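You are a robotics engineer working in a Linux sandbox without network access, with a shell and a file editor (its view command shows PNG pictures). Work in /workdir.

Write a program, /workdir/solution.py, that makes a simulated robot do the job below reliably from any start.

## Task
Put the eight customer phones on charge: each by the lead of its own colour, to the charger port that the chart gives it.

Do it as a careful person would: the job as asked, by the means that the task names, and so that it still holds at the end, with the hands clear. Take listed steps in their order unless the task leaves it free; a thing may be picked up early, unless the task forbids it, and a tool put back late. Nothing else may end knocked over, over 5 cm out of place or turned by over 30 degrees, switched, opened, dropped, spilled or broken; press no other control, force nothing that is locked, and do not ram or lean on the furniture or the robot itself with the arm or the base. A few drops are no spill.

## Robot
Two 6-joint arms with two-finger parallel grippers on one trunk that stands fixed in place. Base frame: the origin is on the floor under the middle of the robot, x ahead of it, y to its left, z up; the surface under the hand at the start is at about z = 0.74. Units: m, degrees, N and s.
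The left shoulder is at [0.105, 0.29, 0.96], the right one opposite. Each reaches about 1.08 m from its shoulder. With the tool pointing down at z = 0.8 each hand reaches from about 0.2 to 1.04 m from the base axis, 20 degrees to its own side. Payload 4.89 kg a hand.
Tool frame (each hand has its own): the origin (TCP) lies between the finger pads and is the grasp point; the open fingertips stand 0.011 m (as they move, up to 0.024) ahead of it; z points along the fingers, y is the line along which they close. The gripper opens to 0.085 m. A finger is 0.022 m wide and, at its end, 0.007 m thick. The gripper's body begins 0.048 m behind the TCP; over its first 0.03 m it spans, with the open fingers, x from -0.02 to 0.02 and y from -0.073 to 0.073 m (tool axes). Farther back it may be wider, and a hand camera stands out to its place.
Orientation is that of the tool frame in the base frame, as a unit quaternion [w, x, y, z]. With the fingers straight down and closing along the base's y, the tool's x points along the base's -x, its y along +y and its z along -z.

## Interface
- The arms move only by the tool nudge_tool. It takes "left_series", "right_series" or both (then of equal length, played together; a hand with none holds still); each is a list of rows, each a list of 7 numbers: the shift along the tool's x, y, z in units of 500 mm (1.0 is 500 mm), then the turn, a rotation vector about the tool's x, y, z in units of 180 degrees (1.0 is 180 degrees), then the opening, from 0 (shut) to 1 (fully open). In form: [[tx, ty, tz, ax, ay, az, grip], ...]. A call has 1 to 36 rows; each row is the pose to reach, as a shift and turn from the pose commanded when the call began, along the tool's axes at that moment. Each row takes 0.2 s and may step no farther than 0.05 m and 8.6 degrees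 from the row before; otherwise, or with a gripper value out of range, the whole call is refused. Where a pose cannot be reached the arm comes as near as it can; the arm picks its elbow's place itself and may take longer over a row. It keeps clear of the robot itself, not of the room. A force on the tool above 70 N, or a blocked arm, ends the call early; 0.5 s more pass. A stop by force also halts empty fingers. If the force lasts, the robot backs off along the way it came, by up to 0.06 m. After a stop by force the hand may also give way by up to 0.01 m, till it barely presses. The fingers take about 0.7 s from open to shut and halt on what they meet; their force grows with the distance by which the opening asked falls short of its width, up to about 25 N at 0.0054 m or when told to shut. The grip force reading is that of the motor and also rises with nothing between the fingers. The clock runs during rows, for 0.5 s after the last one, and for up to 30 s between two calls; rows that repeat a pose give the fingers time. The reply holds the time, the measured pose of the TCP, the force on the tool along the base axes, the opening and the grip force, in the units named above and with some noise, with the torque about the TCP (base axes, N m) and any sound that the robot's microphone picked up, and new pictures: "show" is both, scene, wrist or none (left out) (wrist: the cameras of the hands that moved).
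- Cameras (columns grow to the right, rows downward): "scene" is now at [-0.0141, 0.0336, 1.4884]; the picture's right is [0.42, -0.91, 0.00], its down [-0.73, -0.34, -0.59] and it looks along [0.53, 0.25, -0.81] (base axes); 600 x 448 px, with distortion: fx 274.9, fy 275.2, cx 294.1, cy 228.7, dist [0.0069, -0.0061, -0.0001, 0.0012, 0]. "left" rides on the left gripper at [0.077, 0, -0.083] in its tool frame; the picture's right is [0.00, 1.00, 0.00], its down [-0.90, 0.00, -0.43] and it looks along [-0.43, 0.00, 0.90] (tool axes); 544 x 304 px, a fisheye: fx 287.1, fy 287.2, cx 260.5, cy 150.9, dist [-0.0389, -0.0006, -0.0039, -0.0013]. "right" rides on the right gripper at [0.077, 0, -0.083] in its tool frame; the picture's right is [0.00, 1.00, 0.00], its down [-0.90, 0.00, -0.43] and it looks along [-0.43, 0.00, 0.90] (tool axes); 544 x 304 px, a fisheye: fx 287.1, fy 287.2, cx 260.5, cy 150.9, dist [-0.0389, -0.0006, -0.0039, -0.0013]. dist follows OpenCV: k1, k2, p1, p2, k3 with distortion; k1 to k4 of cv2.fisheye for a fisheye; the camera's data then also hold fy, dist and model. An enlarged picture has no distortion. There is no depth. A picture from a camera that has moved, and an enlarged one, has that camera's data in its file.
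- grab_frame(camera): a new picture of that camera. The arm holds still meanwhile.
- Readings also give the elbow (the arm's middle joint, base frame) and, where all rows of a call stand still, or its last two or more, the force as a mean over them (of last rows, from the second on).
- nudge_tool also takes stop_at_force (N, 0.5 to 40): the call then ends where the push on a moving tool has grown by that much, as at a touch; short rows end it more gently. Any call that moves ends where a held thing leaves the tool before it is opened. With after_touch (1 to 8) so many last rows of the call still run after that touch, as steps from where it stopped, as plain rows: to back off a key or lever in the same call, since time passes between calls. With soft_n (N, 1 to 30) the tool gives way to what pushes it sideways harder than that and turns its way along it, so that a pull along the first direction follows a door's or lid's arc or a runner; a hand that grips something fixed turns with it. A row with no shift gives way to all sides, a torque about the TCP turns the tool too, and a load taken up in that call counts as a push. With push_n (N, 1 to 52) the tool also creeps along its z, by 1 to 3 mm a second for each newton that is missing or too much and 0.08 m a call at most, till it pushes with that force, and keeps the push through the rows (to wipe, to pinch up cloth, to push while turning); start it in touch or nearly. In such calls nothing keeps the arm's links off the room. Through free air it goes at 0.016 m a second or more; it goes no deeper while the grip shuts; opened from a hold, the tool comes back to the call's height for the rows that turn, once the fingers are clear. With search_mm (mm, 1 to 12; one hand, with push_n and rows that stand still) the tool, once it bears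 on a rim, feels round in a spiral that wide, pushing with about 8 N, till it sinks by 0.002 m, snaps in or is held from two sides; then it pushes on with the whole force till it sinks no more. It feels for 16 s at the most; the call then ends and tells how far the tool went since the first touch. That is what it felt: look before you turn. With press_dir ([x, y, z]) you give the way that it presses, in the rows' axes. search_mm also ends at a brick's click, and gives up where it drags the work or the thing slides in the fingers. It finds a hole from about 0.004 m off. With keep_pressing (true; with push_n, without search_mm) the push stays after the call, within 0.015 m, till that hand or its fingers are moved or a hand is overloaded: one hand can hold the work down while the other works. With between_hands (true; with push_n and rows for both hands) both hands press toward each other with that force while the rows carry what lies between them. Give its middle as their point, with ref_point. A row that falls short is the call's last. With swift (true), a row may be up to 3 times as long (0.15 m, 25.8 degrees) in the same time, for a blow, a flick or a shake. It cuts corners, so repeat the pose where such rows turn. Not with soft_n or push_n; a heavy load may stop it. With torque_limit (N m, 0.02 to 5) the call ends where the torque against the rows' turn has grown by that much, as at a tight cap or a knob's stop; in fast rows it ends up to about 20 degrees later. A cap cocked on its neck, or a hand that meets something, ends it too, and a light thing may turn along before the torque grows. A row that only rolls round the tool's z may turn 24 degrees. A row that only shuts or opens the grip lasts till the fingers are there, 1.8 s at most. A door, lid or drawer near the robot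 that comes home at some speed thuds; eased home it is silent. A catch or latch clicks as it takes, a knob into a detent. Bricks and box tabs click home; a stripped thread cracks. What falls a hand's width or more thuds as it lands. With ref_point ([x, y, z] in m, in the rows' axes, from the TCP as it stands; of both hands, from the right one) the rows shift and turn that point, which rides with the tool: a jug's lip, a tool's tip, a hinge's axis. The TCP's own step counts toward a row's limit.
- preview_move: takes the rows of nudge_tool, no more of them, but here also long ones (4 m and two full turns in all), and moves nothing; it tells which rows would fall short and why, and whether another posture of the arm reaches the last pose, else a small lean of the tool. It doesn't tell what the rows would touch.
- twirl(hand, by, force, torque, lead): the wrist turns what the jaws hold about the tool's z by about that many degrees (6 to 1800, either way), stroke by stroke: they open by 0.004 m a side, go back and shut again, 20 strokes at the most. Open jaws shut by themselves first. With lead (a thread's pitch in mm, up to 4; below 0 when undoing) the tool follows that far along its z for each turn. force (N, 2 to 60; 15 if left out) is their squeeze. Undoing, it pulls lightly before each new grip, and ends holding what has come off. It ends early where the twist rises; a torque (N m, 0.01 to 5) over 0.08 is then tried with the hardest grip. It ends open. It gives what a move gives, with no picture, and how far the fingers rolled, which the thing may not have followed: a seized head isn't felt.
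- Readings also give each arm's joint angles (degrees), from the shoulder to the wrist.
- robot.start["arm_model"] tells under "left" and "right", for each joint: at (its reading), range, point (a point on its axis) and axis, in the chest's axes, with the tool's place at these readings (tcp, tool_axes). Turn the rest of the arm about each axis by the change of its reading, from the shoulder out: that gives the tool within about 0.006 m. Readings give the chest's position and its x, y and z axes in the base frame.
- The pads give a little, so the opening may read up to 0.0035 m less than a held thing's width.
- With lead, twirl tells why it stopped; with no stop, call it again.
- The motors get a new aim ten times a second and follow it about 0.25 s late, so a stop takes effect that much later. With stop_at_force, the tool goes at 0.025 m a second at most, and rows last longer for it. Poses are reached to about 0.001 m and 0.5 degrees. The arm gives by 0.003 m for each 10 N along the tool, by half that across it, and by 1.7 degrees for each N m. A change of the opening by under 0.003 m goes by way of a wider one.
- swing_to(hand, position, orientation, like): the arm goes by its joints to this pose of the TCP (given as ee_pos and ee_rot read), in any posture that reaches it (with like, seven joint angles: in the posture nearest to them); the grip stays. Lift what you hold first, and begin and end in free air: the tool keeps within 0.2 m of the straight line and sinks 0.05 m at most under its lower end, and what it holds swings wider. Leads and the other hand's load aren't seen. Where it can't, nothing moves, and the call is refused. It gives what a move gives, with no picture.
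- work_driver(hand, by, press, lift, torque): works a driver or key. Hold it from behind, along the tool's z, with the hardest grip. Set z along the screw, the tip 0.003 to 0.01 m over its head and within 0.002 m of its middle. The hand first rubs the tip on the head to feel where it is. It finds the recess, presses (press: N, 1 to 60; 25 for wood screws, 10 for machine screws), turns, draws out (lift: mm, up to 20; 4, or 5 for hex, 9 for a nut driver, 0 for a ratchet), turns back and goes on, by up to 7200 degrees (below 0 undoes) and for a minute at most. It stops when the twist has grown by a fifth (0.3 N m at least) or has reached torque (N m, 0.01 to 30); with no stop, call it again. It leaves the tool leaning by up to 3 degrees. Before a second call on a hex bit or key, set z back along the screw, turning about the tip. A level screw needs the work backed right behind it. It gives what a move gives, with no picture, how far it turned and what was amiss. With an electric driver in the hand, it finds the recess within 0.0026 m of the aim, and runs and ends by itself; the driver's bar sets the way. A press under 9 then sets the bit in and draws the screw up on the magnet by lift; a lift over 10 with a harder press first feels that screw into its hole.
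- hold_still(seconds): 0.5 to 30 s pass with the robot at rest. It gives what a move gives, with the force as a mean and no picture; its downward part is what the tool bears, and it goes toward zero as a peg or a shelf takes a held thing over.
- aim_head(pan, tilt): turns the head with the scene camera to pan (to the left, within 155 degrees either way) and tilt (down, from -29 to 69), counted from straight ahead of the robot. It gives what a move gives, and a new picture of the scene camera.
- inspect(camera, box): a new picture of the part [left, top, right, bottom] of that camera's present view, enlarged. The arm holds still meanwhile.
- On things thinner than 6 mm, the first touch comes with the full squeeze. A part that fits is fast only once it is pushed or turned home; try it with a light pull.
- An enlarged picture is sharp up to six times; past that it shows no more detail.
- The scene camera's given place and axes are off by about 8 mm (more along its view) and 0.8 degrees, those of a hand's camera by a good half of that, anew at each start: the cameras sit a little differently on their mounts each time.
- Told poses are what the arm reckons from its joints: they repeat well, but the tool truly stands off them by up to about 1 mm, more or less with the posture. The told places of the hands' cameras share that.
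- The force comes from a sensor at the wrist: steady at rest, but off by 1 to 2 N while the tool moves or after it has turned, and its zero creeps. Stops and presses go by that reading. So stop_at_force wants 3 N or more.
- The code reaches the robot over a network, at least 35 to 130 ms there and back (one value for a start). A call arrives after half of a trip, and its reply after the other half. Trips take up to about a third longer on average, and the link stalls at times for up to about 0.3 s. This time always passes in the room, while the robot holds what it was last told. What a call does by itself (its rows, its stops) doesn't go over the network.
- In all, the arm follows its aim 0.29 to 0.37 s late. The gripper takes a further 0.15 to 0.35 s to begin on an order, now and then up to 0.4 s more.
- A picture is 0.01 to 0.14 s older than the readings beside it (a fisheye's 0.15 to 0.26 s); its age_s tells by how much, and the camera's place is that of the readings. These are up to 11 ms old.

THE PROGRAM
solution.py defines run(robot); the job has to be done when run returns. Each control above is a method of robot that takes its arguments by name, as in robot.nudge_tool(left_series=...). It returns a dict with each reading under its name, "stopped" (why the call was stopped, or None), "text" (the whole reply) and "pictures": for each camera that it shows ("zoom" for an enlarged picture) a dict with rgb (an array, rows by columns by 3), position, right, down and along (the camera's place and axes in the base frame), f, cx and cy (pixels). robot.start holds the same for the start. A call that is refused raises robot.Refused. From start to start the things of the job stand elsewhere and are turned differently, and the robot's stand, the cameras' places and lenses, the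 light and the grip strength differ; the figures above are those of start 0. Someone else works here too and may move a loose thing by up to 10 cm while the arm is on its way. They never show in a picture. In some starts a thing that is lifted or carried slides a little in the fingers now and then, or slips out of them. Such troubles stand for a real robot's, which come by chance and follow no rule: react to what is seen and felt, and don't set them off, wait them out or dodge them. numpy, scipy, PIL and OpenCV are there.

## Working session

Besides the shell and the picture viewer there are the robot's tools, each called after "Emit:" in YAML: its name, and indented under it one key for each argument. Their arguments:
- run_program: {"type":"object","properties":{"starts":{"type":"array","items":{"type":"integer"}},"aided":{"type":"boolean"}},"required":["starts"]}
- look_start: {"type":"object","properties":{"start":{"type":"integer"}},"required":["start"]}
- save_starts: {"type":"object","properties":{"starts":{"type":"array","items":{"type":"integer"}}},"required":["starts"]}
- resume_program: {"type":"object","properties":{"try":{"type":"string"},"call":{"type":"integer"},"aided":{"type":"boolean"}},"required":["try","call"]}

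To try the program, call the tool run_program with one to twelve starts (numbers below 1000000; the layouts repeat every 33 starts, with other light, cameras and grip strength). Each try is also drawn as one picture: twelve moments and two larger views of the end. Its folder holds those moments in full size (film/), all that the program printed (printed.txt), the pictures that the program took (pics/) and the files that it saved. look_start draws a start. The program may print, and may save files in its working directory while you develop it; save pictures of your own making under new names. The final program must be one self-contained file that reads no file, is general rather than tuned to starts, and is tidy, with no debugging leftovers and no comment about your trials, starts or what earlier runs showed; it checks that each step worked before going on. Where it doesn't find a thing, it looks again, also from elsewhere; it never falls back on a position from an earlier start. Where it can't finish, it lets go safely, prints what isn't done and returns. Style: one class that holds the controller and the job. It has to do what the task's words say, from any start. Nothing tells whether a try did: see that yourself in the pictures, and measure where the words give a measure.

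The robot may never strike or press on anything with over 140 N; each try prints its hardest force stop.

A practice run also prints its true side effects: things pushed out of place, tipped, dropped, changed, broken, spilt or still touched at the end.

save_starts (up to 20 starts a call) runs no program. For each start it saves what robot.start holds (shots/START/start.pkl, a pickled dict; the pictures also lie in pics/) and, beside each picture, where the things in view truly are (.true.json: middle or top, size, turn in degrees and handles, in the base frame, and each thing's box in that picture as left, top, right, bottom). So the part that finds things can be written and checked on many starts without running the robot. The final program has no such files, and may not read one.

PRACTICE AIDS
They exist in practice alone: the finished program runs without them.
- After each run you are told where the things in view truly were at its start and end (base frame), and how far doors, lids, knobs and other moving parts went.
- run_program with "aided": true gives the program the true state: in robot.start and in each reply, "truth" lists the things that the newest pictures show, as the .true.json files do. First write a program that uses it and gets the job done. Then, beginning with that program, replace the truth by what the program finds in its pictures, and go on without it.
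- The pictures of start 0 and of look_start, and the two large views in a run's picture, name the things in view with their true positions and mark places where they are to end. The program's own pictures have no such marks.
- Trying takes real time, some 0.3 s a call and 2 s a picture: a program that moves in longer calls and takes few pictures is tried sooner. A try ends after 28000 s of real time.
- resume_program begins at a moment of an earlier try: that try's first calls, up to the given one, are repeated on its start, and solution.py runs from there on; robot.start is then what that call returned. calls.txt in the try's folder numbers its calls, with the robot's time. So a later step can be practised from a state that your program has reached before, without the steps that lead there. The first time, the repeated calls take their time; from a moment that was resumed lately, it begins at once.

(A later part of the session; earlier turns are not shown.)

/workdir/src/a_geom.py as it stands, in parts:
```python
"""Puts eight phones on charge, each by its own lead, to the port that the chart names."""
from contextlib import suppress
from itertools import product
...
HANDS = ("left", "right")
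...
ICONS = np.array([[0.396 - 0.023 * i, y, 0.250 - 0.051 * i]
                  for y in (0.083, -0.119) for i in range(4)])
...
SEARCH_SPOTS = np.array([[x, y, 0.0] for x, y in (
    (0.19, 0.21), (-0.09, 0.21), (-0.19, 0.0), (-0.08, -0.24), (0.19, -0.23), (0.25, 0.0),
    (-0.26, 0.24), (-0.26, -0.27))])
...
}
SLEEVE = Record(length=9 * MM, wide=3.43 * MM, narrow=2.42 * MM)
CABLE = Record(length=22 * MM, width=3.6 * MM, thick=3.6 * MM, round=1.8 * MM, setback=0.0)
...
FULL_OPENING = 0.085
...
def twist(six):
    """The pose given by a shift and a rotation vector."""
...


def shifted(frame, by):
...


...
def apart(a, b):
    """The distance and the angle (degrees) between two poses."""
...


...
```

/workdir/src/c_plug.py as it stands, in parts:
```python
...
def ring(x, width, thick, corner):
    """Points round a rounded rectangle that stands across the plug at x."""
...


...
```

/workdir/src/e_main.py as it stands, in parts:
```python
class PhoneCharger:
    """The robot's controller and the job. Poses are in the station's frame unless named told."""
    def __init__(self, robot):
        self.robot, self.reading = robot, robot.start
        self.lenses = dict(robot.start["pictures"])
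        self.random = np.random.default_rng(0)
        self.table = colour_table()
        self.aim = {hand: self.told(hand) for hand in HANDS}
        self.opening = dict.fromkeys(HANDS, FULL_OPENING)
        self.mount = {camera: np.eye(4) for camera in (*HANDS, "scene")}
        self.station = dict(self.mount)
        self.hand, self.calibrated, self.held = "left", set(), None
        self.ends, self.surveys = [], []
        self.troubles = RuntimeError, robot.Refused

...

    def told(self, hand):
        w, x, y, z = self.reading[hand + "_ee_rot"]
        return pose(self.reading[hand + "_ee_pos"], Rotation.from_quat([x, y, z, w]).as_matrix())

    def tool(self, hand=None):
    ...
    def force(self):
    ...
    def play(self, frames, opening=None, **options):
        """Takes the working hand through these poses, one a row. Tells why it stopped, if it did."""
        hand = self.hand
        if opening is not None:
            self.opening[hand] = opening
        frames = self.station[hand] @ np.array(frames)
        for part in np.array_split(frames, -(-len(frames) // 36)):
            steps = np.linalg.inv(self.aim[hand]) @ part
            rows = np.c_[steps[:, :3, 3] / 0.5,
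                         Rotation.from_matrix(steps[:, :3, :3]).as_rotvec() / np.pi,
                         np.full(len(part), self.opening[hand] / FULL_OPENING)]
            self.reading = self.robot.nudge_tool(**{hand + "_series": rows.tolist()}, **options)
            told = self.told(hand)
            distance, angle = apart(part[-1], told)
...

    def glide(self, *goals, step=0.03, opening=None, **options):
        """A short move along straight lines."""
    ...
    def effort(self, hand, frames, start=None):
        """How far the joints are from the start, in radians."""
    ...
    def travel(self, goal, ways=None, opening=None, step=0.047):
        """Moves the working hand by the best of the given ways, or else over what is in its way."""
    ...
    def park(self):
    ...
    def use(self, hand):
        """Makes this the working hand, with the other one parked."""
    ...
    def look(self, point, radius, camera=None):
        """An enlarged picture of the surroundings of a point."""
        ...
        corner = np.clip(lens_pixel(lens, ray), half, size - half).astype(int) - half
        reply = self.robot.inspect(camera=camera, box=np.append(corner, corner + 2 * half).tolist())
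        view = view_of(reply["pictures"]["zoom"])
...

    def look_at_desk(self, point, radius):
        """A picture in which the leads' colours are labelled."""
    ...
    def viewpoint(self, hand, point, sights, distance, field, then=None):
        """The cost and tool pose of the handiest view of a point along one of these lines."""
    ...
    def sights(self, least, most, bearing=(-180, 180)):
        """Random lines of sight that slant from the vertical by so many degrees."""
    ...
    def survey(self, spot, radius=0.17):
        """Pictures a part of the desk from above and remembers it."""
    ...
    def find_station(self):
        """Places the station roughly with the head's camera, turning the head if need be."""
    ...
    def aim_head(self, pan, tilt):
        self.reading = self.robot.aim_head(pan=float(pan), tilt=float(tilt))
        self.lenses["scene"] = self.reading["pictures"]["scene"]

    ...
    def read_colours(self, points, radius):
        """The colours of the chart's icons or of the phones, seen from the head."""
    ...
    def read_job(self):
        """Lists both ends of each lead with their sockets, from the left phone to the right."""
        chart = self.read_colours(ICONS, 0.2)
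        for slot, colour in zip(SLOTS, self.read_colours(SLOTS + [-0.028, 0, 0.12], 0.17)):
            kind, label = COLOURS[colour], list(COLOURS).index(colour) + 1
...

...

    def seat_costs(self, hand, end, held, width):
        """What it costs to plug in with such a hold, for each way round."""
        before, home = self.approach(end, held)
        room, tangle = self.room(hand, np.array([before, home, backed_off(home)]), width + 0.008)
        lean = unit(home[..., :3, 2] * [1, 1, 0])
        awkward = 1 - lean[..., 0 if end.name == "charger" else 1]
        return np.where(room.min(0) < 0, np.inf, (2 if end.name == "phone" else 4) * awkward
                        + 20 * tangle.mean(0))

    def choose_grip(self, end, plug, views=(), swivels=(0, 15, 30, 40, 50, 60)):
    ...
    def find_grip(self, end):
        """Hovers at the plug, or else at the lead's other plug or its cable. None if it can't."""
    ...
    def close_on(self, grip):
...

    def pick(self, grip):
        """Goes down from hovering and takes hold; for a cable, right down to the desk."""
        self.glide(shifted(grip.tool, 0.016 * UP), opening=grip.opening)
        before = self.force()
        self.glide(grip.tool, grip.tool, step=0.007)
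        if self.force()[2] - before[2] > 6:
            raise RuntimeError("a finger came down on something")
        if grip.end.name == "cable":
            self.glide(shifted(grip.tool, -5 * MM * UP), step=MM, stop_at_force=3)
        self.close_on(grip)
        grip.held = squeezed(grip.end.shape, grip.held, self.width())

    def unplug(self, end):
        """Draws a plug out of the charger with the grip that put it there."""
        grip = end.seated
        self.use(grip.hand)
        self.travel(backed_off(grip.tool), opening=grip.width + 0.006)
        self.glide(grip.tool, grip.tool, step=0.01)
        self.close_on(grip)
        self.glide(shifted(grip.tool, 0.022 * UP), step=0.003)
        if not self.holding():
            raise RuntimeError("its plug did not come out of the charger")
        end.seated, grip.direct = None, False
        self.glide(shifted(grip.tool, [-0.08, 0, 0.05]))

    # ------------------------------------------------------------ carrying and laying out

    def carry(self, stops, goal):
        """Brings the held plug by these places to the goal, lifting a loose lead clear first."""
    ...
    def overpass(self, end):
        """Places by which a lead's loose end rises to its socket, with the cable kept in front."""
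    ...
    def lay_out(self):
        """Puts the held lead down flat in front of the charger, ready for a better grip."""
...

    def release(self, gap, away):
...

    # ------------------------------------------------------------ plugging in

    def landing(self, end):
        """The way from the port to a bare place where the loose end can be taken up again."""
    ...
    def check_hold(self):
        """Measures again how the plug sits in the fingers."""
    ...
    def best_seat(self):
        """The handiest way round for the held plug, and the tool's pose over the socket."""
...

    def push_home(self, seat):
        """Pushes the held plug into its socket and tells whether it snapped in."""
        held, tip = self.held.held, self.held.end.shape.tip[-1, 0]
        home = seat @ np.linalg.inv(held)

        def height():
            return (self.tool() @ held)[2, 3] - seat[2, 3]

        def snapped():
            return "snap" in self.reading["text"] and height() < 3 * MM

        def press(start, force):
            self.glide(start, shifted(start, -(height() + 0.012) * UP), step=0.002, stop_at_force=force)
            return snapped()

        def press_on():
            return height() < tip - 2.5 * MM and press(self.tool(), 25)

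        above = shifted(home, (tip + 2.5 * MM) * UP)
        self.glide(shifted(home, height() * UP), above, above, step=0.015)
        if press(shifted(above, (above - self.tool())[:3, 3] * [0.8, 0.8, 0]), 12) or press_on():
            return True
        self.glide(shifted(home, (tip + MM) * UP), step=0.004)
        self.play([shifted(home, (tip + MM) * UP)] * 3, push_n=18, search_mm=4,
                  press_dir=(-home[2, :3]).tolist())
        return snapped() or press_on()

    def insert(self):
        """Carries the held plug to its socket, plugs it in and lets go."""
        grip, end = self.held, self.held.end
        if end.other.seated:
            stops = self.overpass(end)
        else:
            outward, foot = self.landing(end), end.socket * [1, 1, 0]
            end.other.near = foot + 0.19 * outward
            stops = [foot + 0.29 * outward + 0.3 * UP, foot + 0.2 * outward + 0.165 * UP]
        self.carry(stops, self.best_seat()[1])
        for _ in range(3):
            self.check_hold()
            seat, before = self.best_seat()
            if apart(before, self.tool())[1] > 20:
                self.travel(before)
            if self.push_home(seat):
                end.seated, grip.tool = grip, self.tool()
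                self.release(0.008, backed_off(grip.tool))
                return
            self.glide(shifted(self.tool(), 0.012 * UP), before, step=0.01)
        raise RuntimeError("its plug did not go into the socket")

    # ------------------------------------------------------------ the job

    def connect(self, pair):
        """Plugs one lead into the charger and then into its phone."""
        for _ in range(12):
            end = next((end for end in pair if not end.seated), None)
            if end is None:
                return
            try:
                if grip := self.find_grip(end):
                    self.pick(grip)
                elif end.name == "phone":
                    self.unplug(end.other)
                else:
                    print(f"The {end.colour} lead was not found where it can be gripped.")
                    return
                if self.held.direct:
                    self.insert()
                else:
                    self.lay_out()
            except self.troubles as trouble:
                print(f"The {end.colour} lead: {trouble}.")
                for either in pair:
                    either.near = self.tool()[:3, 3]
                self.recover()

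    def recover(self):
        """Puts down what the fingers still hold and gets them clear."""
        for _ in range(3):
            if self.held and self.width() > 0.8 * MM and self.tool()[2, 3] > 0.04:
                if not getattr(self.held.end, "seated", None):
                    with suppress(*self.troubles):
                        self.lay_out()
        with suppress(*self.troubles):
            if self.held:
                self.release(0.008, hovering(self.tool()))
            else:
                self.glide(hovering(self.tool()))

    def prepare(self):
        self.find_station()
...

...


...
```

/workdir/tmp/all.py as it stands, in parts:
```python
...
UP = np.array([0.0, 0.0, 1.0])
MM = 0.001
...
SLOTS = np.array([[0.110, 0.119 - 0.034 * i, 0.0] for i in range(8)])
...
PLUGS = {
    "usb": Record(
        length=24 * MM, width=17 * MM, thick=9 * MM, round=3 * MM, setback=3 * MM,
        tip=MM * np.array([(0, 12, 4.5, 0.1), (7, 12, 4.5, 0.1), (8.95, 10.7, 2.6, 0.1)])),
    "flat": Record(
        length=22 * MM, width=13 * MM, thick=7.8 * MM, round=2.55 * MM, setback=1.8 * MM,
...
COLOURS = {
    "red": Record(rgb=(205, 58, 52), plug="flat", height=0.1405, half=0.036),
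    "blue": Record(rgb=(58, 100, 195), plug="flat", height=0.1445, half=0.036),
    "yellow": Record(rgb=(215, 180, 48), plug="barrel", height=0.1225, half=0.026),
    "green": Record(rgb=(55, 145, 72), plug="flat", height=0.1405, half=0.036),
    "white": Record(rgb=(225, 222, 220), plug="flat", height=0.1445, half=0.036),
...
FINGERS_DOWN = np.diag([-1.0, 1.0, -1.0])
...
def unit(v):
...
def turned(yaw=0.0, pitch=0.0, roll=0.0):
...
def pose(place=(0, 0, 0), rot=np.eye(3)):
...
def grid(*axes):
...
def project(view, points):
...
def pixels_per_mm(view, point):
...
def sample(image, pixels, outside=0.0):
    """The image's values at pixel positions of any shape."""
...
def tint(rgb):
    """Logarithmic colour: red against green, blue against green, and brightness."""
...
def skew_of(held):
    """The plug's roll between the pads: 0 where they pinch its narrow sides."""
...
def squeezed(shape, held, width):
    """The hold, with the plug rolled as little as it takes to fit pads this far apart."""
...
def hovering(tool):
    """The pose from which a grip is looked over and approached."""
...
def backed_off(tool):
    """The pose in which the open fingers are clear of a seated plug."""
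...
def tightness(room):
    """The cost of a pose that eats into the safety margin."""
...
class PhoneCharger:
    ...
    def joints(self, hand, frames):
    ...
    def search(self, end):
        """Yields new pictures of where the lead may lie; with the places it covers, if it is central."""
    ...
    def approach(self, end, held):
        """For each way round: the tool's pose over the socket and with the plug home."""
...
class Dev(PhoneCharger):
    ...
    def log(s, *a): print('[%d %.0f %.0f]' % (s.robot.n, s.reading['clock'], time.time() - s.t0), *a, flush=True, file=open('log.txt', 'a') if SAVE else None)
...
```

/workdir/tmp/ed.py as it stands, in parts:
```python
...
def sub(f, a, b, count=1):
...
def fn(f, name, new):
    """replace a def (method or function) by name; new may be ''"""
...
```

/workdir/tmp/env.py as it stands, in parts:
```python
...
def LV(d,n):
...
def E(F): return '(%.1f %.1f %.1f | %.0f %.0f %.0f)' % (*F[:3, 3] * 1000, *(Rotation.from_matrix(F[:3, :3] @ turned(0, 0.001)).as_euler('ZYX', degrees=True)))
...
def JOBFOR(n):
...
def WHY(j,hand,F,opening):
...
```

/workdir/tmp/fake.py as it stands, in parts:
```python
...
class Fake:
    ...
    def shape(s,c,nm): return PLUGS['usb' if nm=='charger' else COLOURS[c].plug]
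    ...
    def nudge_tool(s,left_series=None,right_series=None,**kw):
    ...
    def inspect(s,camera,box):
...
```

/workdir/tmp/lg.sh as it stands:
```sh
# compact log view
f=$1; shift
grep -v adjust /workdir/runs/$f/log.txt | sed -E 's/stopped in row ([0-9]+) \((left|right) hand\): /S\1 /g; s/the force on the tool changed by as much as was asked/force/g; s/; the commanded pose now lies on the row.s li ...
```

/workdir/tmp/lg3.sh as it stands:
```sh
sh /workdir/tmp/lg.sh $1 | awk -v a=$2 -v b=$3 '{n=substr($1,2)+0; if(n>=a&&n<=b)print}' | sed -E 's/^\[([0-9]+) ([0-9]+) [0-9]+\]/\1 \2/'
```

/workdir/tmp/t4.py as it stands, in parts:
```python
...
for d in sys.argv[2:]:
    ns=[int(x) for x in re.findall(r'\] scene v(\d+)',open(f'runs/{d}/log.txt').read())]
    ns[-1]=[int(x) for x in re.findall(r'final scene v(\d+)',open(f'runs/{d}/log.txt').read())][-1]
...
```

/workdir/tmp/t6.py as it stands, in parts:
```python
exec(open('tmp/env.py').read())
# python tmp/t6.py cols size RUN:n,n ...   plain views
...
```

View /workdir/tmp/a.png

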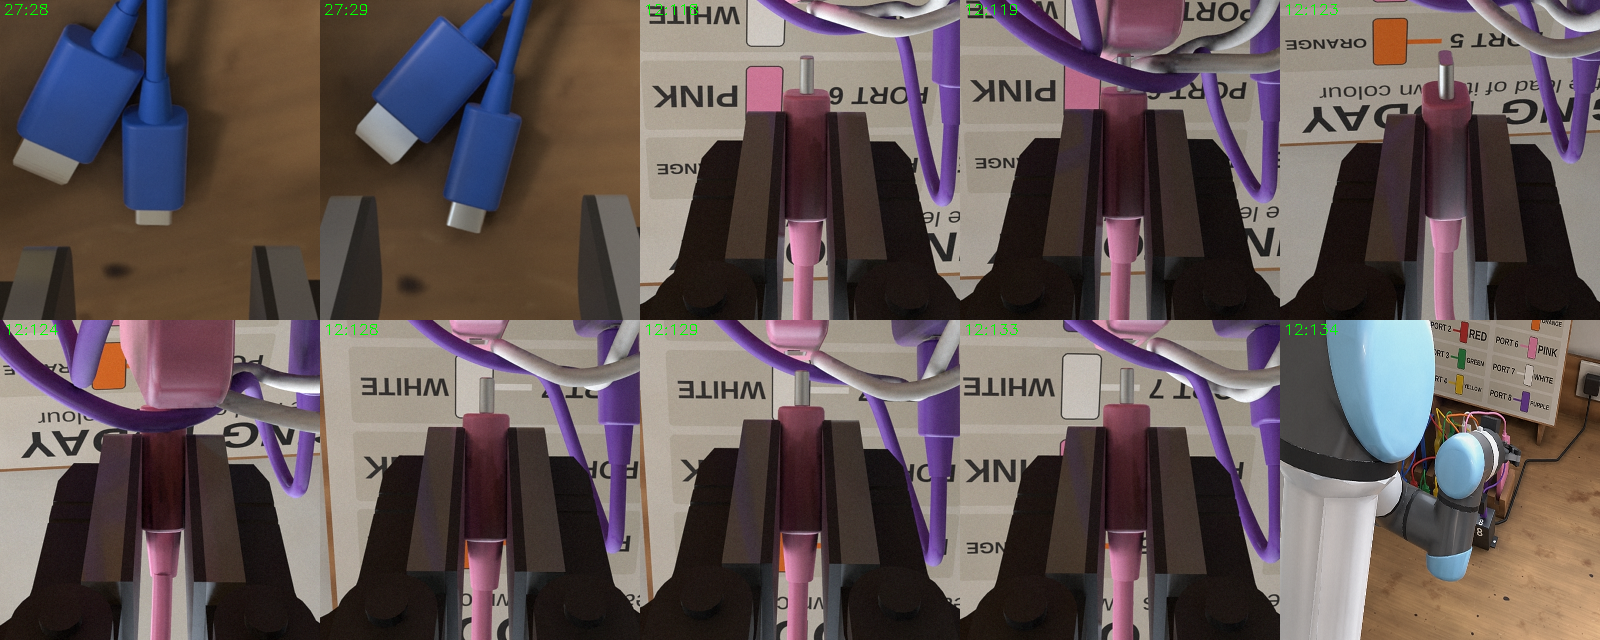

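```bash
cd /workdir && cp -r src tmp/src_v3 && cat >> src/c_plug.py <<'E'

def spot_socket(view, place, shape):
    """A phone's socket near this place: an even patch in an even case. None if it is hidden."""
    _, length, width, corner = shape.tip[0]
    hole, case = (np.vstack([ring(0, length + more, width + more, max(corner + more / 2, 0))
                             for more in sizes])[:, [1, 2, 0]]
                  for sizes in ((-2 * MM, -0.5 * MM), (3.2 * MM, 4 * MM)))
    places = place + grid(np.arange(-10, 10.1, 0.25), np.arange(-5, 5.1, 0.25), [0]) * MM
    tints = tint(cv2.GaussianBlur(view.rgb, (0, 0), 0.25 * pixels_per_mm(view, place)))
    inner, outer = (sample(tints, project(view, places[:, None] + part)) for part in (hole, case))
    uneven = sum(np.linalg.norm(part - part.mean(1, keepdims=True), axis=-1).mean(1)
                 for part in (inner, outer))
    score = np.linalg.norm(inner.mean(1) - outer.mean(1), axis=-1) - 2 * uneven
    return places[score > 0.93 * score.max()].mean(0) if score.max() > 0.2 else None, score.max()

E
cat > tmp/t7.py <<'E'
exec(open('tmp/env.py').read())
import re
ims=[]; S=200
for d in sys.argv[1:]:
    for c,n in re.findall(r'socket (\w+) v(\d+)',open(f'runs/{d}/log.txt').read()):
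        v=LV(d,int(n)); i=list(COLOURS).index(c); p=SLOTS[i]+COLOURS[c].height*UP
        q,s=spot_socket(v,p,PLUGS[COLOURS[c].plug]); ray=unit(p-v.frame[:3,3])
        print(d,n,c,'%.2f'%s,None if q is None else ((q-p)*1000).round(1)[:2],'ray',ray.round(2))
E
python tmp/t7.py 011_start1 011_start7 011_start14 011_start27
```

```text
011_start1 23 red -0.17 None ray [-0.37  0.76 -0.54]
011_start1 24 red 0.12 None ray [-0.39  0.81 -0.43]
011_start1 25 red -0.07 None ray [-0.41  0.83 -0.38]
011_start1 32 red 0.43 [0.3 0.4] ray [ 0.83 -0.09 -0.54]
011_start1 47 blue 0.31 [0.6 0. ] ray [ 0.67 -0.45 -0.6 ]
011_start1 48 blue 0.43 [ 0.7 -0.2] ray [ 0.72 -0.47 -0.51]
011_start1 58 yellow 0.93 [-0.4 -0.3] ray [ 0.75  0.24 -0.61]
011_start1 59 yellow 0.30 [0.4 0. ] ray [ 0.84  0.29 -0.45]
011_start1 60 yellow 0.39 [ 0.4 -0.5] ray [ 0.85  0.3  -0.44]
011_start7 21 red 0.26 [0.3 0.1] ray [-0.02  0.87 -0.5 ]
011_start7 22 red -0.12 None ray [-0.02  0.93 -0.36]
011_start7 23 red -0.04 None ray [-0.03  0.94 -0.35]
011_start7 55 blue 0.53 [ 0.8 -0.3] ray [ 0.75  0.47 -0.46]
011_start7 56 blue 0.31 [ 0.  -0.6] ray [ 0.8   0.5  -0.34]
011_start7 64 yellow 0.89 [ 0.5 -0.8] ray [ 0.69  0.46 -0.56]
011_start7 65 yellow 0.27 [ 0.1 -0.8] ray [ 0.78  0.52 -0.36]
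011_start7 66 yellow -0.33 None ray [ 0.78  0.52 -0.36]
011_start14 21 red 0.33 [-1.3  2.8] ray [-0.61  0.6  -0.51]
011_start14 22 red 0.11 None ray [-0.67  0.65 -0.37]
011_start14 37 blue 0.39 [1.5 1. ] ray [ 0.72  0.48 -0.5 ]
011_start14 38 blue 0.24 [2.3 1.5] ray [ 0.76  0.52 -0.38]
011_start14 50 yellow -0.23 None ray [ 0.76  0.49 -0.42]
011_start14 51 yellow -0.11 None ray [ 0.94  0.29 -0.16]
011_start14 52 yellow -0.07 None ray [ 0.95  0.29 -0.15]
011_start27 20 red 0.24 [-0.6 -0.3] ray [-0.63  0.65 -0.42]
011_start27 21 red -0.22 None ray [-0.79  0.56 -0.25]
011_start27 49 blue -0.26 None ray [ 0.24  0.92 -0.3 ]
011_start27 50 blue -0.32 None ray [ 0.26  0.95 -0.17]
011_start27 60 yellow 0.68 [ 0.2 -0.6] ray [-0.57  0.59 -0.57]
011_start27 61 yellow -0.10 None ray [-0.64  0.66 -0.38]
011_start27 62 yellow -0.16 None ray [-0.64  0.66 -0.39]
```

```bash
cd /workdir && python - <<'E'
import numpy as np
np.set_printoptions(suppress=True,linewidth=200,precision=1)
for s in (14,27,1,7):
    a=np.load(f'runs/011_start{s}/pokes_red.npy'); print(s,len(a)); print(a[:6] if len(a)<8 else a[[0,5,11,18,25,31,36]])
E
sh tmp/lg3.sh 011_start27 58 73 | grep ' mv ' | cut -c1-150;  sh tmp/lg3.sh 011_start1 206 215 | grep ' mv ' | cut -c1-170; sh tmp/lg3.sh 011_start7 231 240 | grep ' mv ' | cut -c1-170
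```

```text
14 24
58 97 mv l 3 (-129.4 76.4 68.5 | 14 39 0) err [-0.2 -0.2 0.4] F [-5. -0.4 4.8] w 10.9 
59 102 mv l 23 (132.8 95.5 215.1 | 135 -50 0) err [ 0.2 -1.3 -0. ] F [ 0. -3.9 -0.3] w 10.9 
62 104 mv l 4 (128.3 107.5 184.1 | 146 -51 -2) err [0.2 0. 0. ] F [ 0.2 -3.1 0.3] w 10.9 
64 105 mv l 2 (128.6 107.5 175.0 | 146 -51 -2) err [0.5 0. 0.4] F [ 0.5 -3.3 0.9] w 10.9 
65 107 mv l 6 (129.2 105.1 171.9 | 146 -51 -2) err [0.3 0. 2.3] F [ 0.6 -3.6 6.3] w 10.9 
66 109 mv l 6 (128.1 105.3 171.5 | 146 -51 -1) err [-0. 0.2 1.9] F [ 0.6 -3.4 11.2] w 10.9 
67 111 mv l 6 (127.5 104.6 171.2 | 147 -51 -1) err [ 0.2 -0.5 1.6] F [ 1.3 -3.5 16.4] w 10.9 
68 113 mv l 6 (126.7 105.9 171.3 | 145 -51 -0) err [0.2 0. 1.7] F [ 1.4 -5. 17.7] w 10.9 
69 115 mv l 6 (126.7 105.6 171.1 | 146 -51 -2) err [-0.6 -0.3 1.5] F [ 0.9 -3.4 23.2] w 11.2 
70 117 mv l 6 (128.0 106.4 165.2 | 146 -51 -2) err [-0.1 0.5 -4.4] F [-1.2 -3.3 12.7] w 11.2 heard: snap
71 118 mv l 1 (128.0 107.2 165.1 | 146 -51 -1) err [-0.1 -0.3 -0.3] F [ 0.6 1.2 10.4] w 10.9 
72 119 mv l 1 (127.9 107.1 165.2 | 146 -51 -1) err [-0.2 -0.4 -0.2] F [-0.2 0.2 -0.3] w 19.6 
73 120 mv l 2 (153.8 89.9 186.2 | 145 -50 -0) err [ 0.4 0.5 -4.1] F [-0.2 0.4 -0.2] w 19.6 
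208 389 mv l 3 (92.6 94.7 191.8 | -32 -36 1) err [0.6 0.3 0.9] F [-0.2 -2.5 1.1] w 10.8 
210 390 mv l 3 (91.6 94.3 180.6 | -32 -36 1) err [-0.4 -0.1 -0.8] F [ 0.4 -2.2 0.2] w 10.8 
211 393 mv l 12 (92.3 94.6 177.2 | -32 -36 2) err [-0. 0.2 16.2] F [-0.5 0.7 1.5] w 10.8 S9 force
212 394 mv l 1 (91.8 93.4 179.3 | -32 -35 1) err [-0.2 -1. -0.6] F [-0.5 1. -1.1] w 10.8 
213 403 mv l 3 (91.4 92.7 169.1 | -34 -43 3) err [ -0.5 -1.7 -10.8] F [-0.3 1.1 1. ] w 10.8 went: [-0.0007, -0.0019, -0.0082] heard: snap S3 sank
214 404 mv l 1 (91.3 92.7 169.1 | -34 -43 3) err [-0.1 0. 0. ] F [-0.3 0.5 0.1] w 19.6 
215 406 mv l 2 (68.3 106.6 197.6 | -34 -43 3) err [ 0.5 0.3 -0.7] F [-0.3 0.2 -0.6] w 19.6 
233 402 mv l 3 (93.9 75.5 189.8 | 31 -43 -0) err [0.7 0.5 0.7] F [-0.2 -0.1 -0.3] w 10.8 
235 404 mv l 3 (93.1 74.0 179.2 | 31 -43 -0) err [-0.1 -1. -0.4] F [-1.3 -0.8 -0.1] w 10.8 
236 406 mv l 12 (93.6 75.4 175.5 | 31 -43 0) err [ 0.3 -0.3 16.7] F [0. 1. 1.5] w 10.8 S9 force
237 407 mv l 1 (93.4 76.0 177.5 | 31 -43 0) err [ 0.2 1. -0.6] F [ 0.3 0. -0.5] w 10.8 
238 421 mv l 3 (91.4 70.2 169.6 | 32 -45 0) err [-1.9 -4.7 -8.5] F [0.6 1.1 1.3] w 10.8 went: [-0.0016, -0.005, -0.0061] heard: snap S3 sank
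239 422 mv l 1 (91.4 70.3 169.6 | 32 -45 0) err [0. 0.1 0. ] F [0.1 1.1 0.2] w 19.4 
240 423 mv l 2 (67.5 55.1 197.1 | 32 -45 0) err [ 0.2 0. -0.6] F [ 1. 1.7 -0.7] w 19.4 Traceback (most recent call last):
  File "<stdin>", line 4, in <module>
IndexError: index 25 is out of bounds for axis 0 with size 24
```

```bash
cd /workdir && cat >> tmp/env.py <<'E'
import re
def JOBRUN(d,upto=None):
    f,j=JOBFOR(0); L=open(f'/workdir/runs/{d}/log.txt').read()
    a=[float(x) for x in re.search(r'calibrated left \(([^)]*)\)',L).group(1).replace('|','').split()]
    S=pose(np.array(a[:3])/1000,turned(a[5])); j.station=dict.fromkeys(j.station,S)
    for e in j.ends:
        if (e.colour,e.name)==upto: break
        e.seated=upto and Record()
    return j,e
def HELD(d,n):
    M=pickle.load(open(f'/workdir/runs/{d}/marks.pkl','rb')); m=[m for m in M if n in m[0]][-1]; v=LV(d,n); return np.linalg.inv(v.tool)@m[2],v.width
E
cat > tmp/t8.py <<'E'
exec(open('tmp/env.py').read())
for a in sys.argv[1:]:
    d,n,c,k=a.split(':'); j,e=JOBRUN(d,(c,k)); h,w=HELD(d,int(n)); b,home=j.approach(e,h); print(a,E(j.station['left']),'skew %.0f w %.1f'%(skew_of(h),w*1000))
    for i in range(len(b))[:4]: print('  ',E(home[i]@pose(rot=FINGERS_DOWN)),[WHY(j,'left',F,w+.008) for F in (b[i],home[i],backed_off(home[i]))],np.degrees(j.joints('left',home[i])).round())
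E
python tmp/t8.py 011_start1:38:blue:charger 011_start1:27:red:phone 011_start7:39:blue:phone; python - <<'E'
import pickle,glob
s=pickle.load(open(glob.glob('/workdir/shots/*/start.pkl')[0],'rb')); a=s['arm_model']['right']
print(type(a), a.keys() if hasattr(a,'keys') else ''); print([j['range'] for j in a['joints']] if 'joints' in a else a)
E
```

```text
011_start1:38:blue:charger (678.0 255.1 741.4 | 0 0 0) skew 180 w 16.7
   (18.4 106.2 88.5 | 179 -45 0) ['J6', 'J6', 'J6'] [ -5.  57.  51.  63.  94. 176.]
   (-18.4 103.8 88.5 | -1 -45 0) ['ok22', 'ok-0', 'ok24'] [-10.  35. 131. 210.  83.  -7.]
011_start1:27:red:phone (678.0 255.1 741.4 | 0 0 0) skew -122 w 10.8
   (92.5 129.4 166.2 | -31 -43 -1) ['ok2', 'ok3', 'wrist/wall-3'] [-19.  30. 109. 169.  58. -41.]
   (127.5 108.6 166.2 | 149 -43 -1) ['J234', 'J234', 'J234'] [  1.  nan  nan  nan 111. 157.]
011_start7:39:blue:phone (628.2 303.6 740.2 | 0 0 0) skew -120 w 10.8
   (91.1 95.4 168.4 | -31 -52 1) ['ok23', 'ok2', 'ok19'] [-24.  28. 121. 186.  50. -41.]
   (128.9 74.6 168.4 | 149 -52 1) ['J234', 'ok2', 'J234'] [  0.  73.   9.  35. 113. 160.]
<class 'dict'> dict_keys(['at', 'range', 'point', 'axis', 'slides', 'tcp', 'tool_axes'])
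{'at': [27.65, 21.26, 0.0, 82.25, 103.58, 90.11, 27.66], 'range': [[-170.0, 170.0], [-95.0, 112.0], [0.0, 0.0], [2.0, 164.0], [-66.0, 273.0], [-170.0, 170.0], [-175.0, 175.0]], 'point': [[0.06, -0.42, 0.0], [-0.004, -0.2978, 0.0], [-0.004, -0.2978, 0.0], [0.1932, -0.3423, 0.3961], [0.5309, -0.1654, 0.3045], [0.4719, -0.0529, 0.3045], [0.5607, -0.0066, 0.2047]], 'axis': [[0.0, 0.0, 1.0], [-0.4641, 0.8858, 0.0], [0.0, 0.0, 0.0], [-0.4641, 0.8858, 0.0], [0.4641, -0.8858, 0.0], [-0.8858, -0.4641, -0.0014], [0.0021, -0.001, -1.0]], 'slides': [False, False, False, False, False, False, False], 'tcp': [0.561, -0.0067, 0.0626], 'tool_axes': [[-1.0, 0.0, -0.0021], [0.0, 1.0, -0.001], [0.0021, -0.001, -1.0]]}
```

```bash
cd /workdir && cat tmp/ed.py && cat > tmp/e1.py <<'E'
exec(open('/workdir/tmp/ed.py').read())
M='src/e_main.py'
sub('src/c_plug.py',"    return places[score > 0.93 * score.max()].mean(0) if score.max() > 0.2 else None, score.max()\n",
'''    return places[score > 0.93 * score.max()].mean(0) if score.max() > 0.15 else None


def standing_share(view, end):
    """How much of the place of a seated plug shows the lead's colour; phones may lean a little."""
    heights = (3, 12) if end.name == "charger" else (11, 21)
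    across = unit(np.cross(end.socket - view.frame[:3, 3], UP))
    points = end.socket + MM * grid(np.linspace(-3, 3, 5), np.linspace(*heights, 6)) @ [across, UP]
    shifts = np.arange(-4, 5)[:, None, None] * MM * across
    return sample(np.float32(view.labels == end.label), project(view, points + shifts)).mean(1).max()
''')
sub(M,'''        self.ends, self.surveys = [], []
''','''        self.ends, self.surveys, self.pops = [], [], 0
''')
sub(M,'''    def told(self, hand):''','''    def call(self, control, **arguments):
        """Uses a control of the robot, and listens for plugs that come out."""
        reply = getattr(self.robot, control)(**arguments)
        self.pops += "pop" in re.findall(r"\\w+", reply["text"])
        return reply

    def told(self, hand):''')
sub('src/a_geom.py','from contextlib import suppress','import re\nfrom contextlib import suppress')
sub(M,'self.robot.nudge_tool(**{','self.call("nudge_tool", **{')
sub(M,'self.robot.inspect(camera','self.call("inspect", camera')
sub(M,'self.robot.aim_head(pan','self.call("aim_head", pan')
fn(M,'seat_costs','''    def seat_costs(self, hand, end, held, width):
        """What it costs to plug in with such a hold, for each way round."""
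        before, home = self.approach(end, held)
        room, tangle = self.room(hand, np.array([before, home, backed_off(home)]), width + 0.008)
        lean = unit(home[..., :3, 2] * [1, 1, 0])
        awkward = 4 * (1 - lean[..., 0]) if end.name == "charger" else 2 * (1 - lean[..., 1])
        lack = np.maximum(-room.min(0) / MM, 0)
        return np.where(lack > 5, np.inf, 8 * lack + awkward + 20 * tangle.mean(0))
''')
fn(M,'pick','''    def pick(self, grip):
        """Goes down from hovering and takes hold; for a cable, right down to the desk."""
        self.glide(shifted(grip.tool, 0.016 * UP), opening=grip.opening)
        before = self.force()
        self.glide(grip.tool, grip.tool, step=0.007)
        if self.force()[2] - before[2] > (6 if grip.direct else 11):
            raise RuntimeError("a finger came down on something")
        if grip.end.name == "cable":
            self.glide(shifted(grip.tool, -5 * MM * UP), step=MM, stop_at_force=3)
        self.close_on(grip)
        grip.held = squeezed(grip.end.shape, grip.held, self.width())
''')
fn(M,'unplug','''    def unplug(self, end):
        """Draws a plug out with the grip that put it in; a phone is leant so that its slot holds it."""
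        grip = end.seated
        self.use(grip.hand)
        self.travel(backed_off(grip.tool), opening=grip.width + 0.006)
        self.glide(grip.tool, grip.tool, step=0.01)
        self.close_on(grip)
        leant = shifted(grip.tool, [0, 5 * MM * (end.name == "phone") * np.sign(grip.tool[1, 2]), 0])
        self.glide(leant, shifted(leant, 0.02 * UP), step=0.004)
        if not self.pops:
            self.glide(grip.tool, step=0.003, stop_at_force=10)
            raise RuntimeError(f"its plug did not come out of the {end.name}")
        self.pops, end.seated, grip.direct = 0, None, False
        self.glide(shifted(grip.tool, [-0.08, 0, 0.05] if end.name == "charger" else 0.06 * UP))
''')
sub(M,'''    # ------------------------------------------------------------ plugging in
''','''    def withdraw(self):
        """Backs the open hand away wrist first, so that no cable stays hooked over it."""
        swings = twist(self.random.normal(0, 0.35, (400, 6)) * np.repeat([0, 1], 3))
        frames = self.tool() @ swings @ pose([0, 0, -0.08])
        room, tangle = self.room(self.hand, frames, self.width())
        costs = self.effort(self.hand, frames) + 30 * tangle + tightness(room - 0.01)
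        with suppress(*self.troubles):
            self.travel(frames[costs.argmin()], [[]] if np.isfinite(costs.min()) else [])

    # ------------------------------------------------------------ plugging in
''')
fn(M,'push_home','''    def push_home(self, seat):
        """Feels for the socket with the held plug, pushes it in and tells whether it snapped."""
        held, tip = self.held.held, self.held.end.shape.tip[-1, 0]
        home = seat @ np.linalg.inv(held)
        above, mouth = shifted(home, (tip + 2.5 * MM) * UP), tip - 2.5 * MM

        def height():
            return (self.tool() @ held)[2, 3] - seat[2, 3]

        def risen():
            return shifted(self.tool(), (above - self.tool())[2, 3] * UP)

        def snapped():
            return "snap" in self.reading["text"] and height() < tip - MM

        def press(*way, force):
            self.glide(*way, shifted(way[-1], -(tip + 0.012) * UP), step=0.002, stop_at_force=force)
            return snapped()

        self.glide(shifted(home, height() * UP), above, above, step=0.015)
        aim, dips = shifted(above, (above - self.tool())[:3, 3] * [0.8, 0.8, 0]), []
        for offset in PROBES:
            start = shifted(aim, offset + 0.5 * MM * unit(home[:3, 2] * [1, 1, 0]))
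            if press(risen(), start, start, force=10) or height() < mouth and press(self.tool(), force=25):
                return True
            dips.append((height(), start))
            if sum(depth < mouth for depth, _ in dips) > 1:
                break
        depth, start = min(dips, key=lambda dip: dip[0])
        self.glide(risen(), start, step=0.004)
        if depth > mouth and self.held.end.name == "phone":
            return False
        self.play([start] * 3, push_n=18, search_mm=4, press_dir=(-home[2, :3]).tolist())
        return snapped() or height() < mouth and press(self.tool(), force=25)

    def clear_socket(self, seat, before):
        """Brushes cables off the socket with the plug's tip, then looks whether a phone has moved."""
        end = self.held.end
        over = shifted(seat @ np.linalg.inv(self.held.held), (end.shape.tip[-1, 0] + 1.5 * MM) * UP)
        self.glide(shifted(self.tool(), 0.008 * UP), over, shifted(over, [0.016, 0, 0]),
                   shifted(over, [-0.016, 0, 0]), over, step=0.005, stop_at_force=8)
        self.glide(before, before, step=0.015)
        if end.name == "phone":
            place = spot_socket(self.look(end.socket, 0.025), end.socket, end.shape)
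            if place is not None:
                end.seats[:, :3, 3] = place
''')
fn(M,'insert','''    def insert(self):
        """Carries the held plug to its socket, plugs it in and lets go."""
        grip, end = self.held, self.held.end
        if end.other.seated:
            stops = self.overpass(end)
        else:
            outward, foot = self.landing(end), end.socket * [1, 1, 0]
            end.other.near = foot + 0.19 * outward
            stops = [foot + 0.29 * outward + 0.3 * UP, foot + 0.2 * outward + 0.165 * UP]
        self.carry(stops, self.best_seat()[1])
        for _ in range(3):
            if self.pops:
                raise RuntimeError("a plug was heard to come out")
            self.check_hold()
            seat, before = self.best_seat()
            if apart(before, self.tool())[1] > 20:
                self.travel(before)
            if self.push_home(seat):
                end.seated, grip.tool = grip, self.tool()
                self.release(0.008, backed_off(grip.tool))
                self.withdraw()
                return
            self.clear_socket(seat, before)
        raise RuntimeError("its plug did not go into the socket")
''')
sub('src/a_geom.py','SLEEVE = Record(','''PROBES = 2.5 * MM * np.array([(0, 0, 0), (0, 1, 0), (0, -1, 0), (0.87, 0.5, 0), (-0.87, 0.5, 0),
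                              (-0.87, -0.5, 0), (0.87, -0.5, 0)])
SLEEVE = Record(''')
s=open(M).read(); i=s.index('    # ------------------------------------------------------------ the job')
open(M,'w').write(s[:i]+'''    # ------------------------------------------------------------ the job

    def check_plugs(self):
        """Looks at the seated plugs from a few sides, and strikes off those that are not there."""
        for end in self.ends:
            end.seen = 0.0 if end.seated else 1.0
        views = 0
        for bearing in (35, -35, 55, -55, 20, -20):
            doubtful = [end for end in self.ends if end.seen < 0.75]
            if not doubtful or views > 2:
                break
            cost, frame = self.viewpoint(
                self.hand, np.mean([end.socket for end in doubtful], 0),
                self.sights(42, 58, (bearing - 8, bearing + 8)), 0.38, (0.1, 0.3))
            if np.isfinite(cost):
                self.travel(frame, opening=FULL_OPENING)
                views += 1
                for end in doubtful:
                    end.seen = max(end.seen, standing_share(self.look_at_desk(end.socket, 0.09), end))
        for end in sorted(self.ends, key=lambda end: end.seen):
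            if views > 1 and end.seen < (0.75 if self.pops > 0 else 0.1):
                print(f"The {end.colour} lead has come out of the {end.name}.")
                end.seated, end.near, self.pops = None, end.socket, self.pops - 1
        self.pops = 0

    def connect(self, pair):
        """Plugs one lead into the charger and then into its phone."""
        for _ in range(10):
            try:
                if self.pops:
                    self.check_plugs()
                end = next((end for end in pair if not end.seated), None)
                if end is None:
                    return
                if grip := self.find_grip(end):
                    self.pick(grip)
                elif end.other.seated:
                    self.unplug(end.other)
                else:
                    print(f"The {end.colour} lead was not found where it can be gripped.")
                    return
                if self.held.direct:
                    self.insert()
                else:
                    self.lay_out()
            except self.troubles as trouble:
                print(f"The {end.colour} lead: {trouble}.")
                for either in pair:
                    either.near = self.tool()[:3, 3]
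                self.recover()

    def recover(self):
        """Puts down what the fingers still hold and gets them clear."""
        for _ in range(3):
            if self.held and self.width() > 0.8 * MM and self.tool()[2, 3] > 0.04:
                if not getattr(self.held.end, "seated", None):
                    with suppress(*self.troubles):
                        self.lay_out()
        with suppress(*self.troubles):
            if self.held:
                self.release(0.008, hovering(self.tool()))
            else:
                self.glide(hovering(self.tool()))

    def prepare(self):
        self.find_station()
        for self.hand in HANDS[::-1]:
            self.park()
        self.read_job()
        self.use("left")
        self.survey(SEARCH_SPOTS[2])

    def done(self):
        return self.ends and all(end.seated for end in self.ends) and not self.pops

    def run(self):
        for _ in range(4):
            try:
                if not self.calibrated:
                    self.prepare()
                for end in self.ends[::2]:
                    self.connect((end, end.other))
                self.check_plugs()
                self.park()
            except self.troubles as trouble:
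                print(f"Trouble: {trouble}.")
                self.recover()
                continue
            if self.done():
                print("All eight phones are on charge.")
                return
        undone = [f"the {end.colour} lead to the {end.name}" for end in self.ends if not end.seated]
        print("Not done:", ", ".join(undone) or ("the last check" if self.ends else "all leads"))


def run(robot):
    PhoneCharger(robot).run()
''')
sub(M,'print(f"The {end.colour} lead: {trouble}.")','print(f"The {pair[0].colour} lead: {trouble}.")')
sub(M,'''        chart = self.read_colours(ICONS, 0.2)
''','''        self.ends, chart = [], self.read_colours(ICONS, 0.2)
''')
E
python tmp/e1.py; cat tmp/fake.py | head -80; cat tmp/sim.py
```

```text
import re
def sub(f, a, b, count=1):
    p='/workdir/src/'+f+'.py'; s=open(p).read()
    assert s.count(a)>=1, ('missing', a[:60]); assert count!=1 or s.count(a)==1, ('many', a[:60])
    open(p,'w').write(s.replace(a,b))
def fn(f, name, new):
    """replace a def (method or function) by name; new may be ''"""
    p='/workdir/src/'+f+'.py'; L=open(p).read().split('\n')
    idx=[i for i,l in enumerate(L) if re.match(r'( {4})?def %s\('%name,l)]; assert len(idx)==1,(name,idx)
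    i=idx[0]; ind=len(L[i])-len(L[i].lstrip()); k=i+1
    while k<len(L) and (not L[k].strip() or len(L[k])-len(L[k].lstrip())>ind): k+=1
    if new:
        while not L[k-1].strip(): k-=1
    L[i:k]=new.strip('\n').split('\n') if new else []
    open(p,'w').write('\n'.join(L))
import pickle,sys,time
class Fake:
    class Refused(Exception): pass
    def __init__(s,n,seed=0):
        s.start=pickle.load(open(f'/workdir/shots/{n}/start.pkl','rb')); S,T=pickle.load(open('/workdir/tmp/layouts.pkl','rb'))[n]
        s.rnd=np.random.default_rng(n+seed*100); s.S=pose(S[:3,3],turned(s.rnd.uniform(-.3,.3))); s.clock=0; s.pics=0; s.calls=0; s.heard=''
        s.T={h:pose(s.start[h+'_ee_pos'],Rotation.from_quat(np.roll(s.start[h+'_ee_rot'],-1)).as_matrix()) for h in HANDS}; s.w={h:.085 for h in HANDS}; s.held=None
        s.mount={h:twist(s.rnd.normal(size=6)*[.003,.003,.003,.004,.004,.004]) for h in (*HANDS,'scene')}; s.lens=dict(s.start['pictures']); s.P={}; s.seated=set()
        s.chart='blue red green yellow orange pink white purple'.split()
        for c,d in dict(red=(.22,.2),blue=(.14,.2),yellow=(.03,.21),green=(-.12,.16),white=(-.1,-.15),orange=(.03,-.19),purple=(.13,-.19),pink=(.22,-.16)).items():
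            a,b=T.get(c+' charger plug'),T.get(c+' phone plug')
            if a and b:
                pa,pb=[into(s.S,t['centre']) for t in (a,b)]; v=pb-pa; yaw=np.degrees(np.arctan2(v[1],v[0]))-np.sign(d[1])*90
            else:
                yaw=-np.sign(d[1])*90+s.rnd.uniform(-40,40); pa=np.array([*d,0])+s.rnd.uniform(-.015,.015,3); pb=pa+.038*turned(yaw+np.sign(d[1])*90)[:,0]
            for nm,p in (('charger',pa),('phone',pb)): s.P[c,nm]=pose([*p[:2],s.shape(c,nm).thick/2],turned(yaw))@pose([.012,0,0])
    def shape(s,c,nm): return PLUGS['usb' if nm=='charger' else COLOURS[c].plug]
    def socket(s,c,nm): return PORTS[s.chart.index(c)] if nm=='charger' else SLOTS[list(COLOURS).index(c)]+COLOURS[c].height*UP
    def reply(s,stopped=None):
        r=dict(stopped=stopped,text=s.heard,clock=round(s.clock,1),pictures={}); s.heard=''; s.calls+=1
        for h in HANDS: r.update({h+'_ee_pos':s.T[h][:3,3].round(4),h+'_ee_rot':np.roll(Rotation.from_matrix(s.T[h][:3,:3]).as_quat(),1).round(3),h+'_gripper_width':s.w[h],h+'_wrist_force':[0,0,0],h+'_wrist_torque':[0,0,0],h+'_grip_force':0})
        return r
    def aim_head(s,pan,tilt):
        R=turned(pan,tilt); s.lens['scene']=dict(s.lens['scene'],along=R[:,0],right=-R[:,1],down=-R[:,2]); r=s.reply(); r['pictures']['scene']=s.lens['scene']; return r
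    def hold_still(s,seconds): s.clock+=seconds; return s.reply()
    def nudge_tool(s,left_series=None,right_series=None,**kw):
        h='left' if left_series else 'right'; rows=np.array(left_series or right_series); assert len(rows)<=36 and 0<=rows[:,6].min() and rows[:,6].max()<=1
        F=[s.T[h]]+[s.T[h]@twist(r[:6]*[.5,.5,.5,np.pi,np.pi,np.pi]) for r in rows]; stopped=None
        for a,b in zip(F,F[1:]):
            d,g=apart(a,b); assert d<=.05 and g<=8.6,(d,g)
        s.T[h]=F[-1]; s.clock+=.2*len(rows)+.8; T=np.linalg.inv(s.S)@s.T[h]; w=rows[-1,6]*.085
        if s.held and s.held[0]==h:
            _,k,G=s.held; s.P[k]=T@G; d=s.P[k][:3,3]-s.socket(*k); o=(k[0],'phone' if k[1]=='charger' else 'charger')
            if np.hypot(*d[:2])<.002 and d[2]<-.002: s.T[h]=shifted(s.T[h],-d); s.P[k]=shifted(s.P[k],-d); s.heard='heard: snap'; stopped='force'; s.seated.add(k)
            if d[2]>.01: s.seated.discard(k)
            if w>s.w[h]:
                s.held=None; s.w[h]=w
                if k not in s.seated: s.P[k]=pose([*s.P[k][:2,3],s.shape(*k).thick/2],turned(np.degrees(np.arctan2(s.P[k][1,0],s.P[k][0,0]))))
                if o not in s.seated and k in s.seated:
                    y=s.rnd.uniform(175,230); e=s.rnd.random()<.3; s.P[o]=pose(s.socket(*k)*[1,1,0]+turned(y)[:,0]*s.rnd.uniform(.12,.17)+UP*(s.shape(*o).width if e else s.shape(*o).thick)/2,turned(y+s.rnd.uniform(-20,20),0,90*e))
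                elif o not in s.seated: s.P[o]=s.P[k]@pose([-.3,0,0],turned(180))
        else:
            s.w[h]=w
            for k,P in s.P.items():
                if w<.001 and np.linalg.norm(into(T,out_of(P,[-.013,0,0]))-[0,0,.02])<.008:
                    G=np.linalg.inv(T)@P; s.held=(h,k,G); s.w[h]=s.shape(*k).width if abs(G[1,1])>.7 else s.shape(*k).thick; s.clock+=1
        return s.reply(stopped)
    def inspect(s,camera,box):
        s.pics+=1; L=s.lens[camera]; told=view_of(L).told if camera=='scene' else s.T[camera]@pose(HAND_CAMERA,HAND_CAMERA_AXES)
        assert min(box)>=0 and box[2]<=L['rgb'].shape[1] and box[3]<=L['rgb'].shape[0],box
        c=(np.array(box,float).reshape(2,2)-[L['cx'],L['cy']])/L['f']
        if camera!='scene': r=np.linalg.norm(c,axis=1,keepdims=True); c*=np.tan(r*(1+.04*r*r))/r
        f=544/(c[1]-c[0]).max(); cen=272-f*c.mean(0); v=Record(f=f,centre=cen,frame=np.linalg.inv(s.S)@told@s.mount[camera]); im=np.zeros((1632,1632,3),np.uint8); im[:]=WOOD
        def fill(P,col):
            if into(v.frame,P)[:,2].min()>.02: cv2.fillConvexPoly(im,cv2.convexHull(((project(v,P)*3+1)*16).astype(np.int32)),col,8,4)
        for k,P in s.P.items():
            if k in s.seated: continue
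            sh=s.shape(*k)
            for part in [*plug_parts(sh)[:2],np.vstack([ring(x,.0036,.0036,.0018) for x in (-.02,-.1)])]: fill(out_of(P,part),COLOURS[k[0]].rgb)
        for p,c in zip(ICONS,s.chart): fill(box_corners(box_at(p,.005,.01,.015,.015)),COLOURS[c].rgb)
        for p,c in zip(SLOTS,COLOURS.values()): fill(box_corners(box_at(p,c.half,.005,0,c.height)),c.rgb)
        fill(box_corners(CHARGER),(50,50,50))
        for p in LAMPS: fill(p+ring(0,.0028,.0028,.0014)[:,::-1],(90,255,120))
        for k in s.seated:
            for part in plug_parts(s.shape(*k))[:2]: fill(out_of(s.P[k],part),[.8*c for c in COLOURS[k[0]].rgb])
        return dict(stopped=None,text='',pictures=dict(zoom=dict(rgb=cv2.GaussianBlur(cv2.resize(im,(544,544),interpolation=cv2.INTER_AREA),(0,0),.8),position=told[:3,3],right=told[:3,0],down=told[:3,1],along=told[:3,2],f=f,cx=cen[0],cy=cen[1])))
import glob,sys
exec(compile(''.join(open(f).read() for f in sorted(glob.glob('/workdir/src/[a-z]_*.py'))),'/workdir/tmp/all.py','exec'))
exec(open('/workdir/tmp/fake.py').read())
SAVE=False
for n in sys.argv[1:]:
    print('START',n); run(Fake(int(n)%33,int(n)//33))Traceback (most recent call last):
  File "/workdir/tmp/e1.py", line 3, in <module>
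    sub('src/c_plug.py',"    return places[score > 0.93 * score.max()].mean(0) if score.max() > 0.2 else None, score.max()\n",
    ~~~^^^^^^^^^^^^^^^^^^^^^^^^^^^^^^^^^^^^^^^^^^^^^^^^^^^^^^^^^^^^^^^^^^^^^^^^^^^^^^^^^^^^^^^^^^^^^^^^^^^^^^^^^^^^^^^^^^^^^^^
    '''    return places[score > 0.93 * score.max()].mean(0) if score.max() > 0.15 else None
    ^^^^^^^^^^^^^^^^^^^^^^^^^^^^^^^^^^^^^^^^^^^^^^^^^^^^^^^^^^^^^^^^^^^^^^^^^^^^^^^^^^^^^^^^
    ...<8 lines>...
        return sample(np.float32(view.labels == end.label), project(view, points + shifts)).mean(1).max()
        ^^^^^^^^^^^^^^^^^^^^^^^^^^^^^^^^^^^^^^^^^^^^^^^^^^^^^^^^^^^^^^^^^^^^^^^^^^^^^^^^^^^^^^^^^^^^^^^^^
    ''')
    ^^^^
  File "<string>", line 3, in sub
FileNotFoundError: [Errno 2] No such file or directory: '/workdir/src/src/c_plug.py.py'
```

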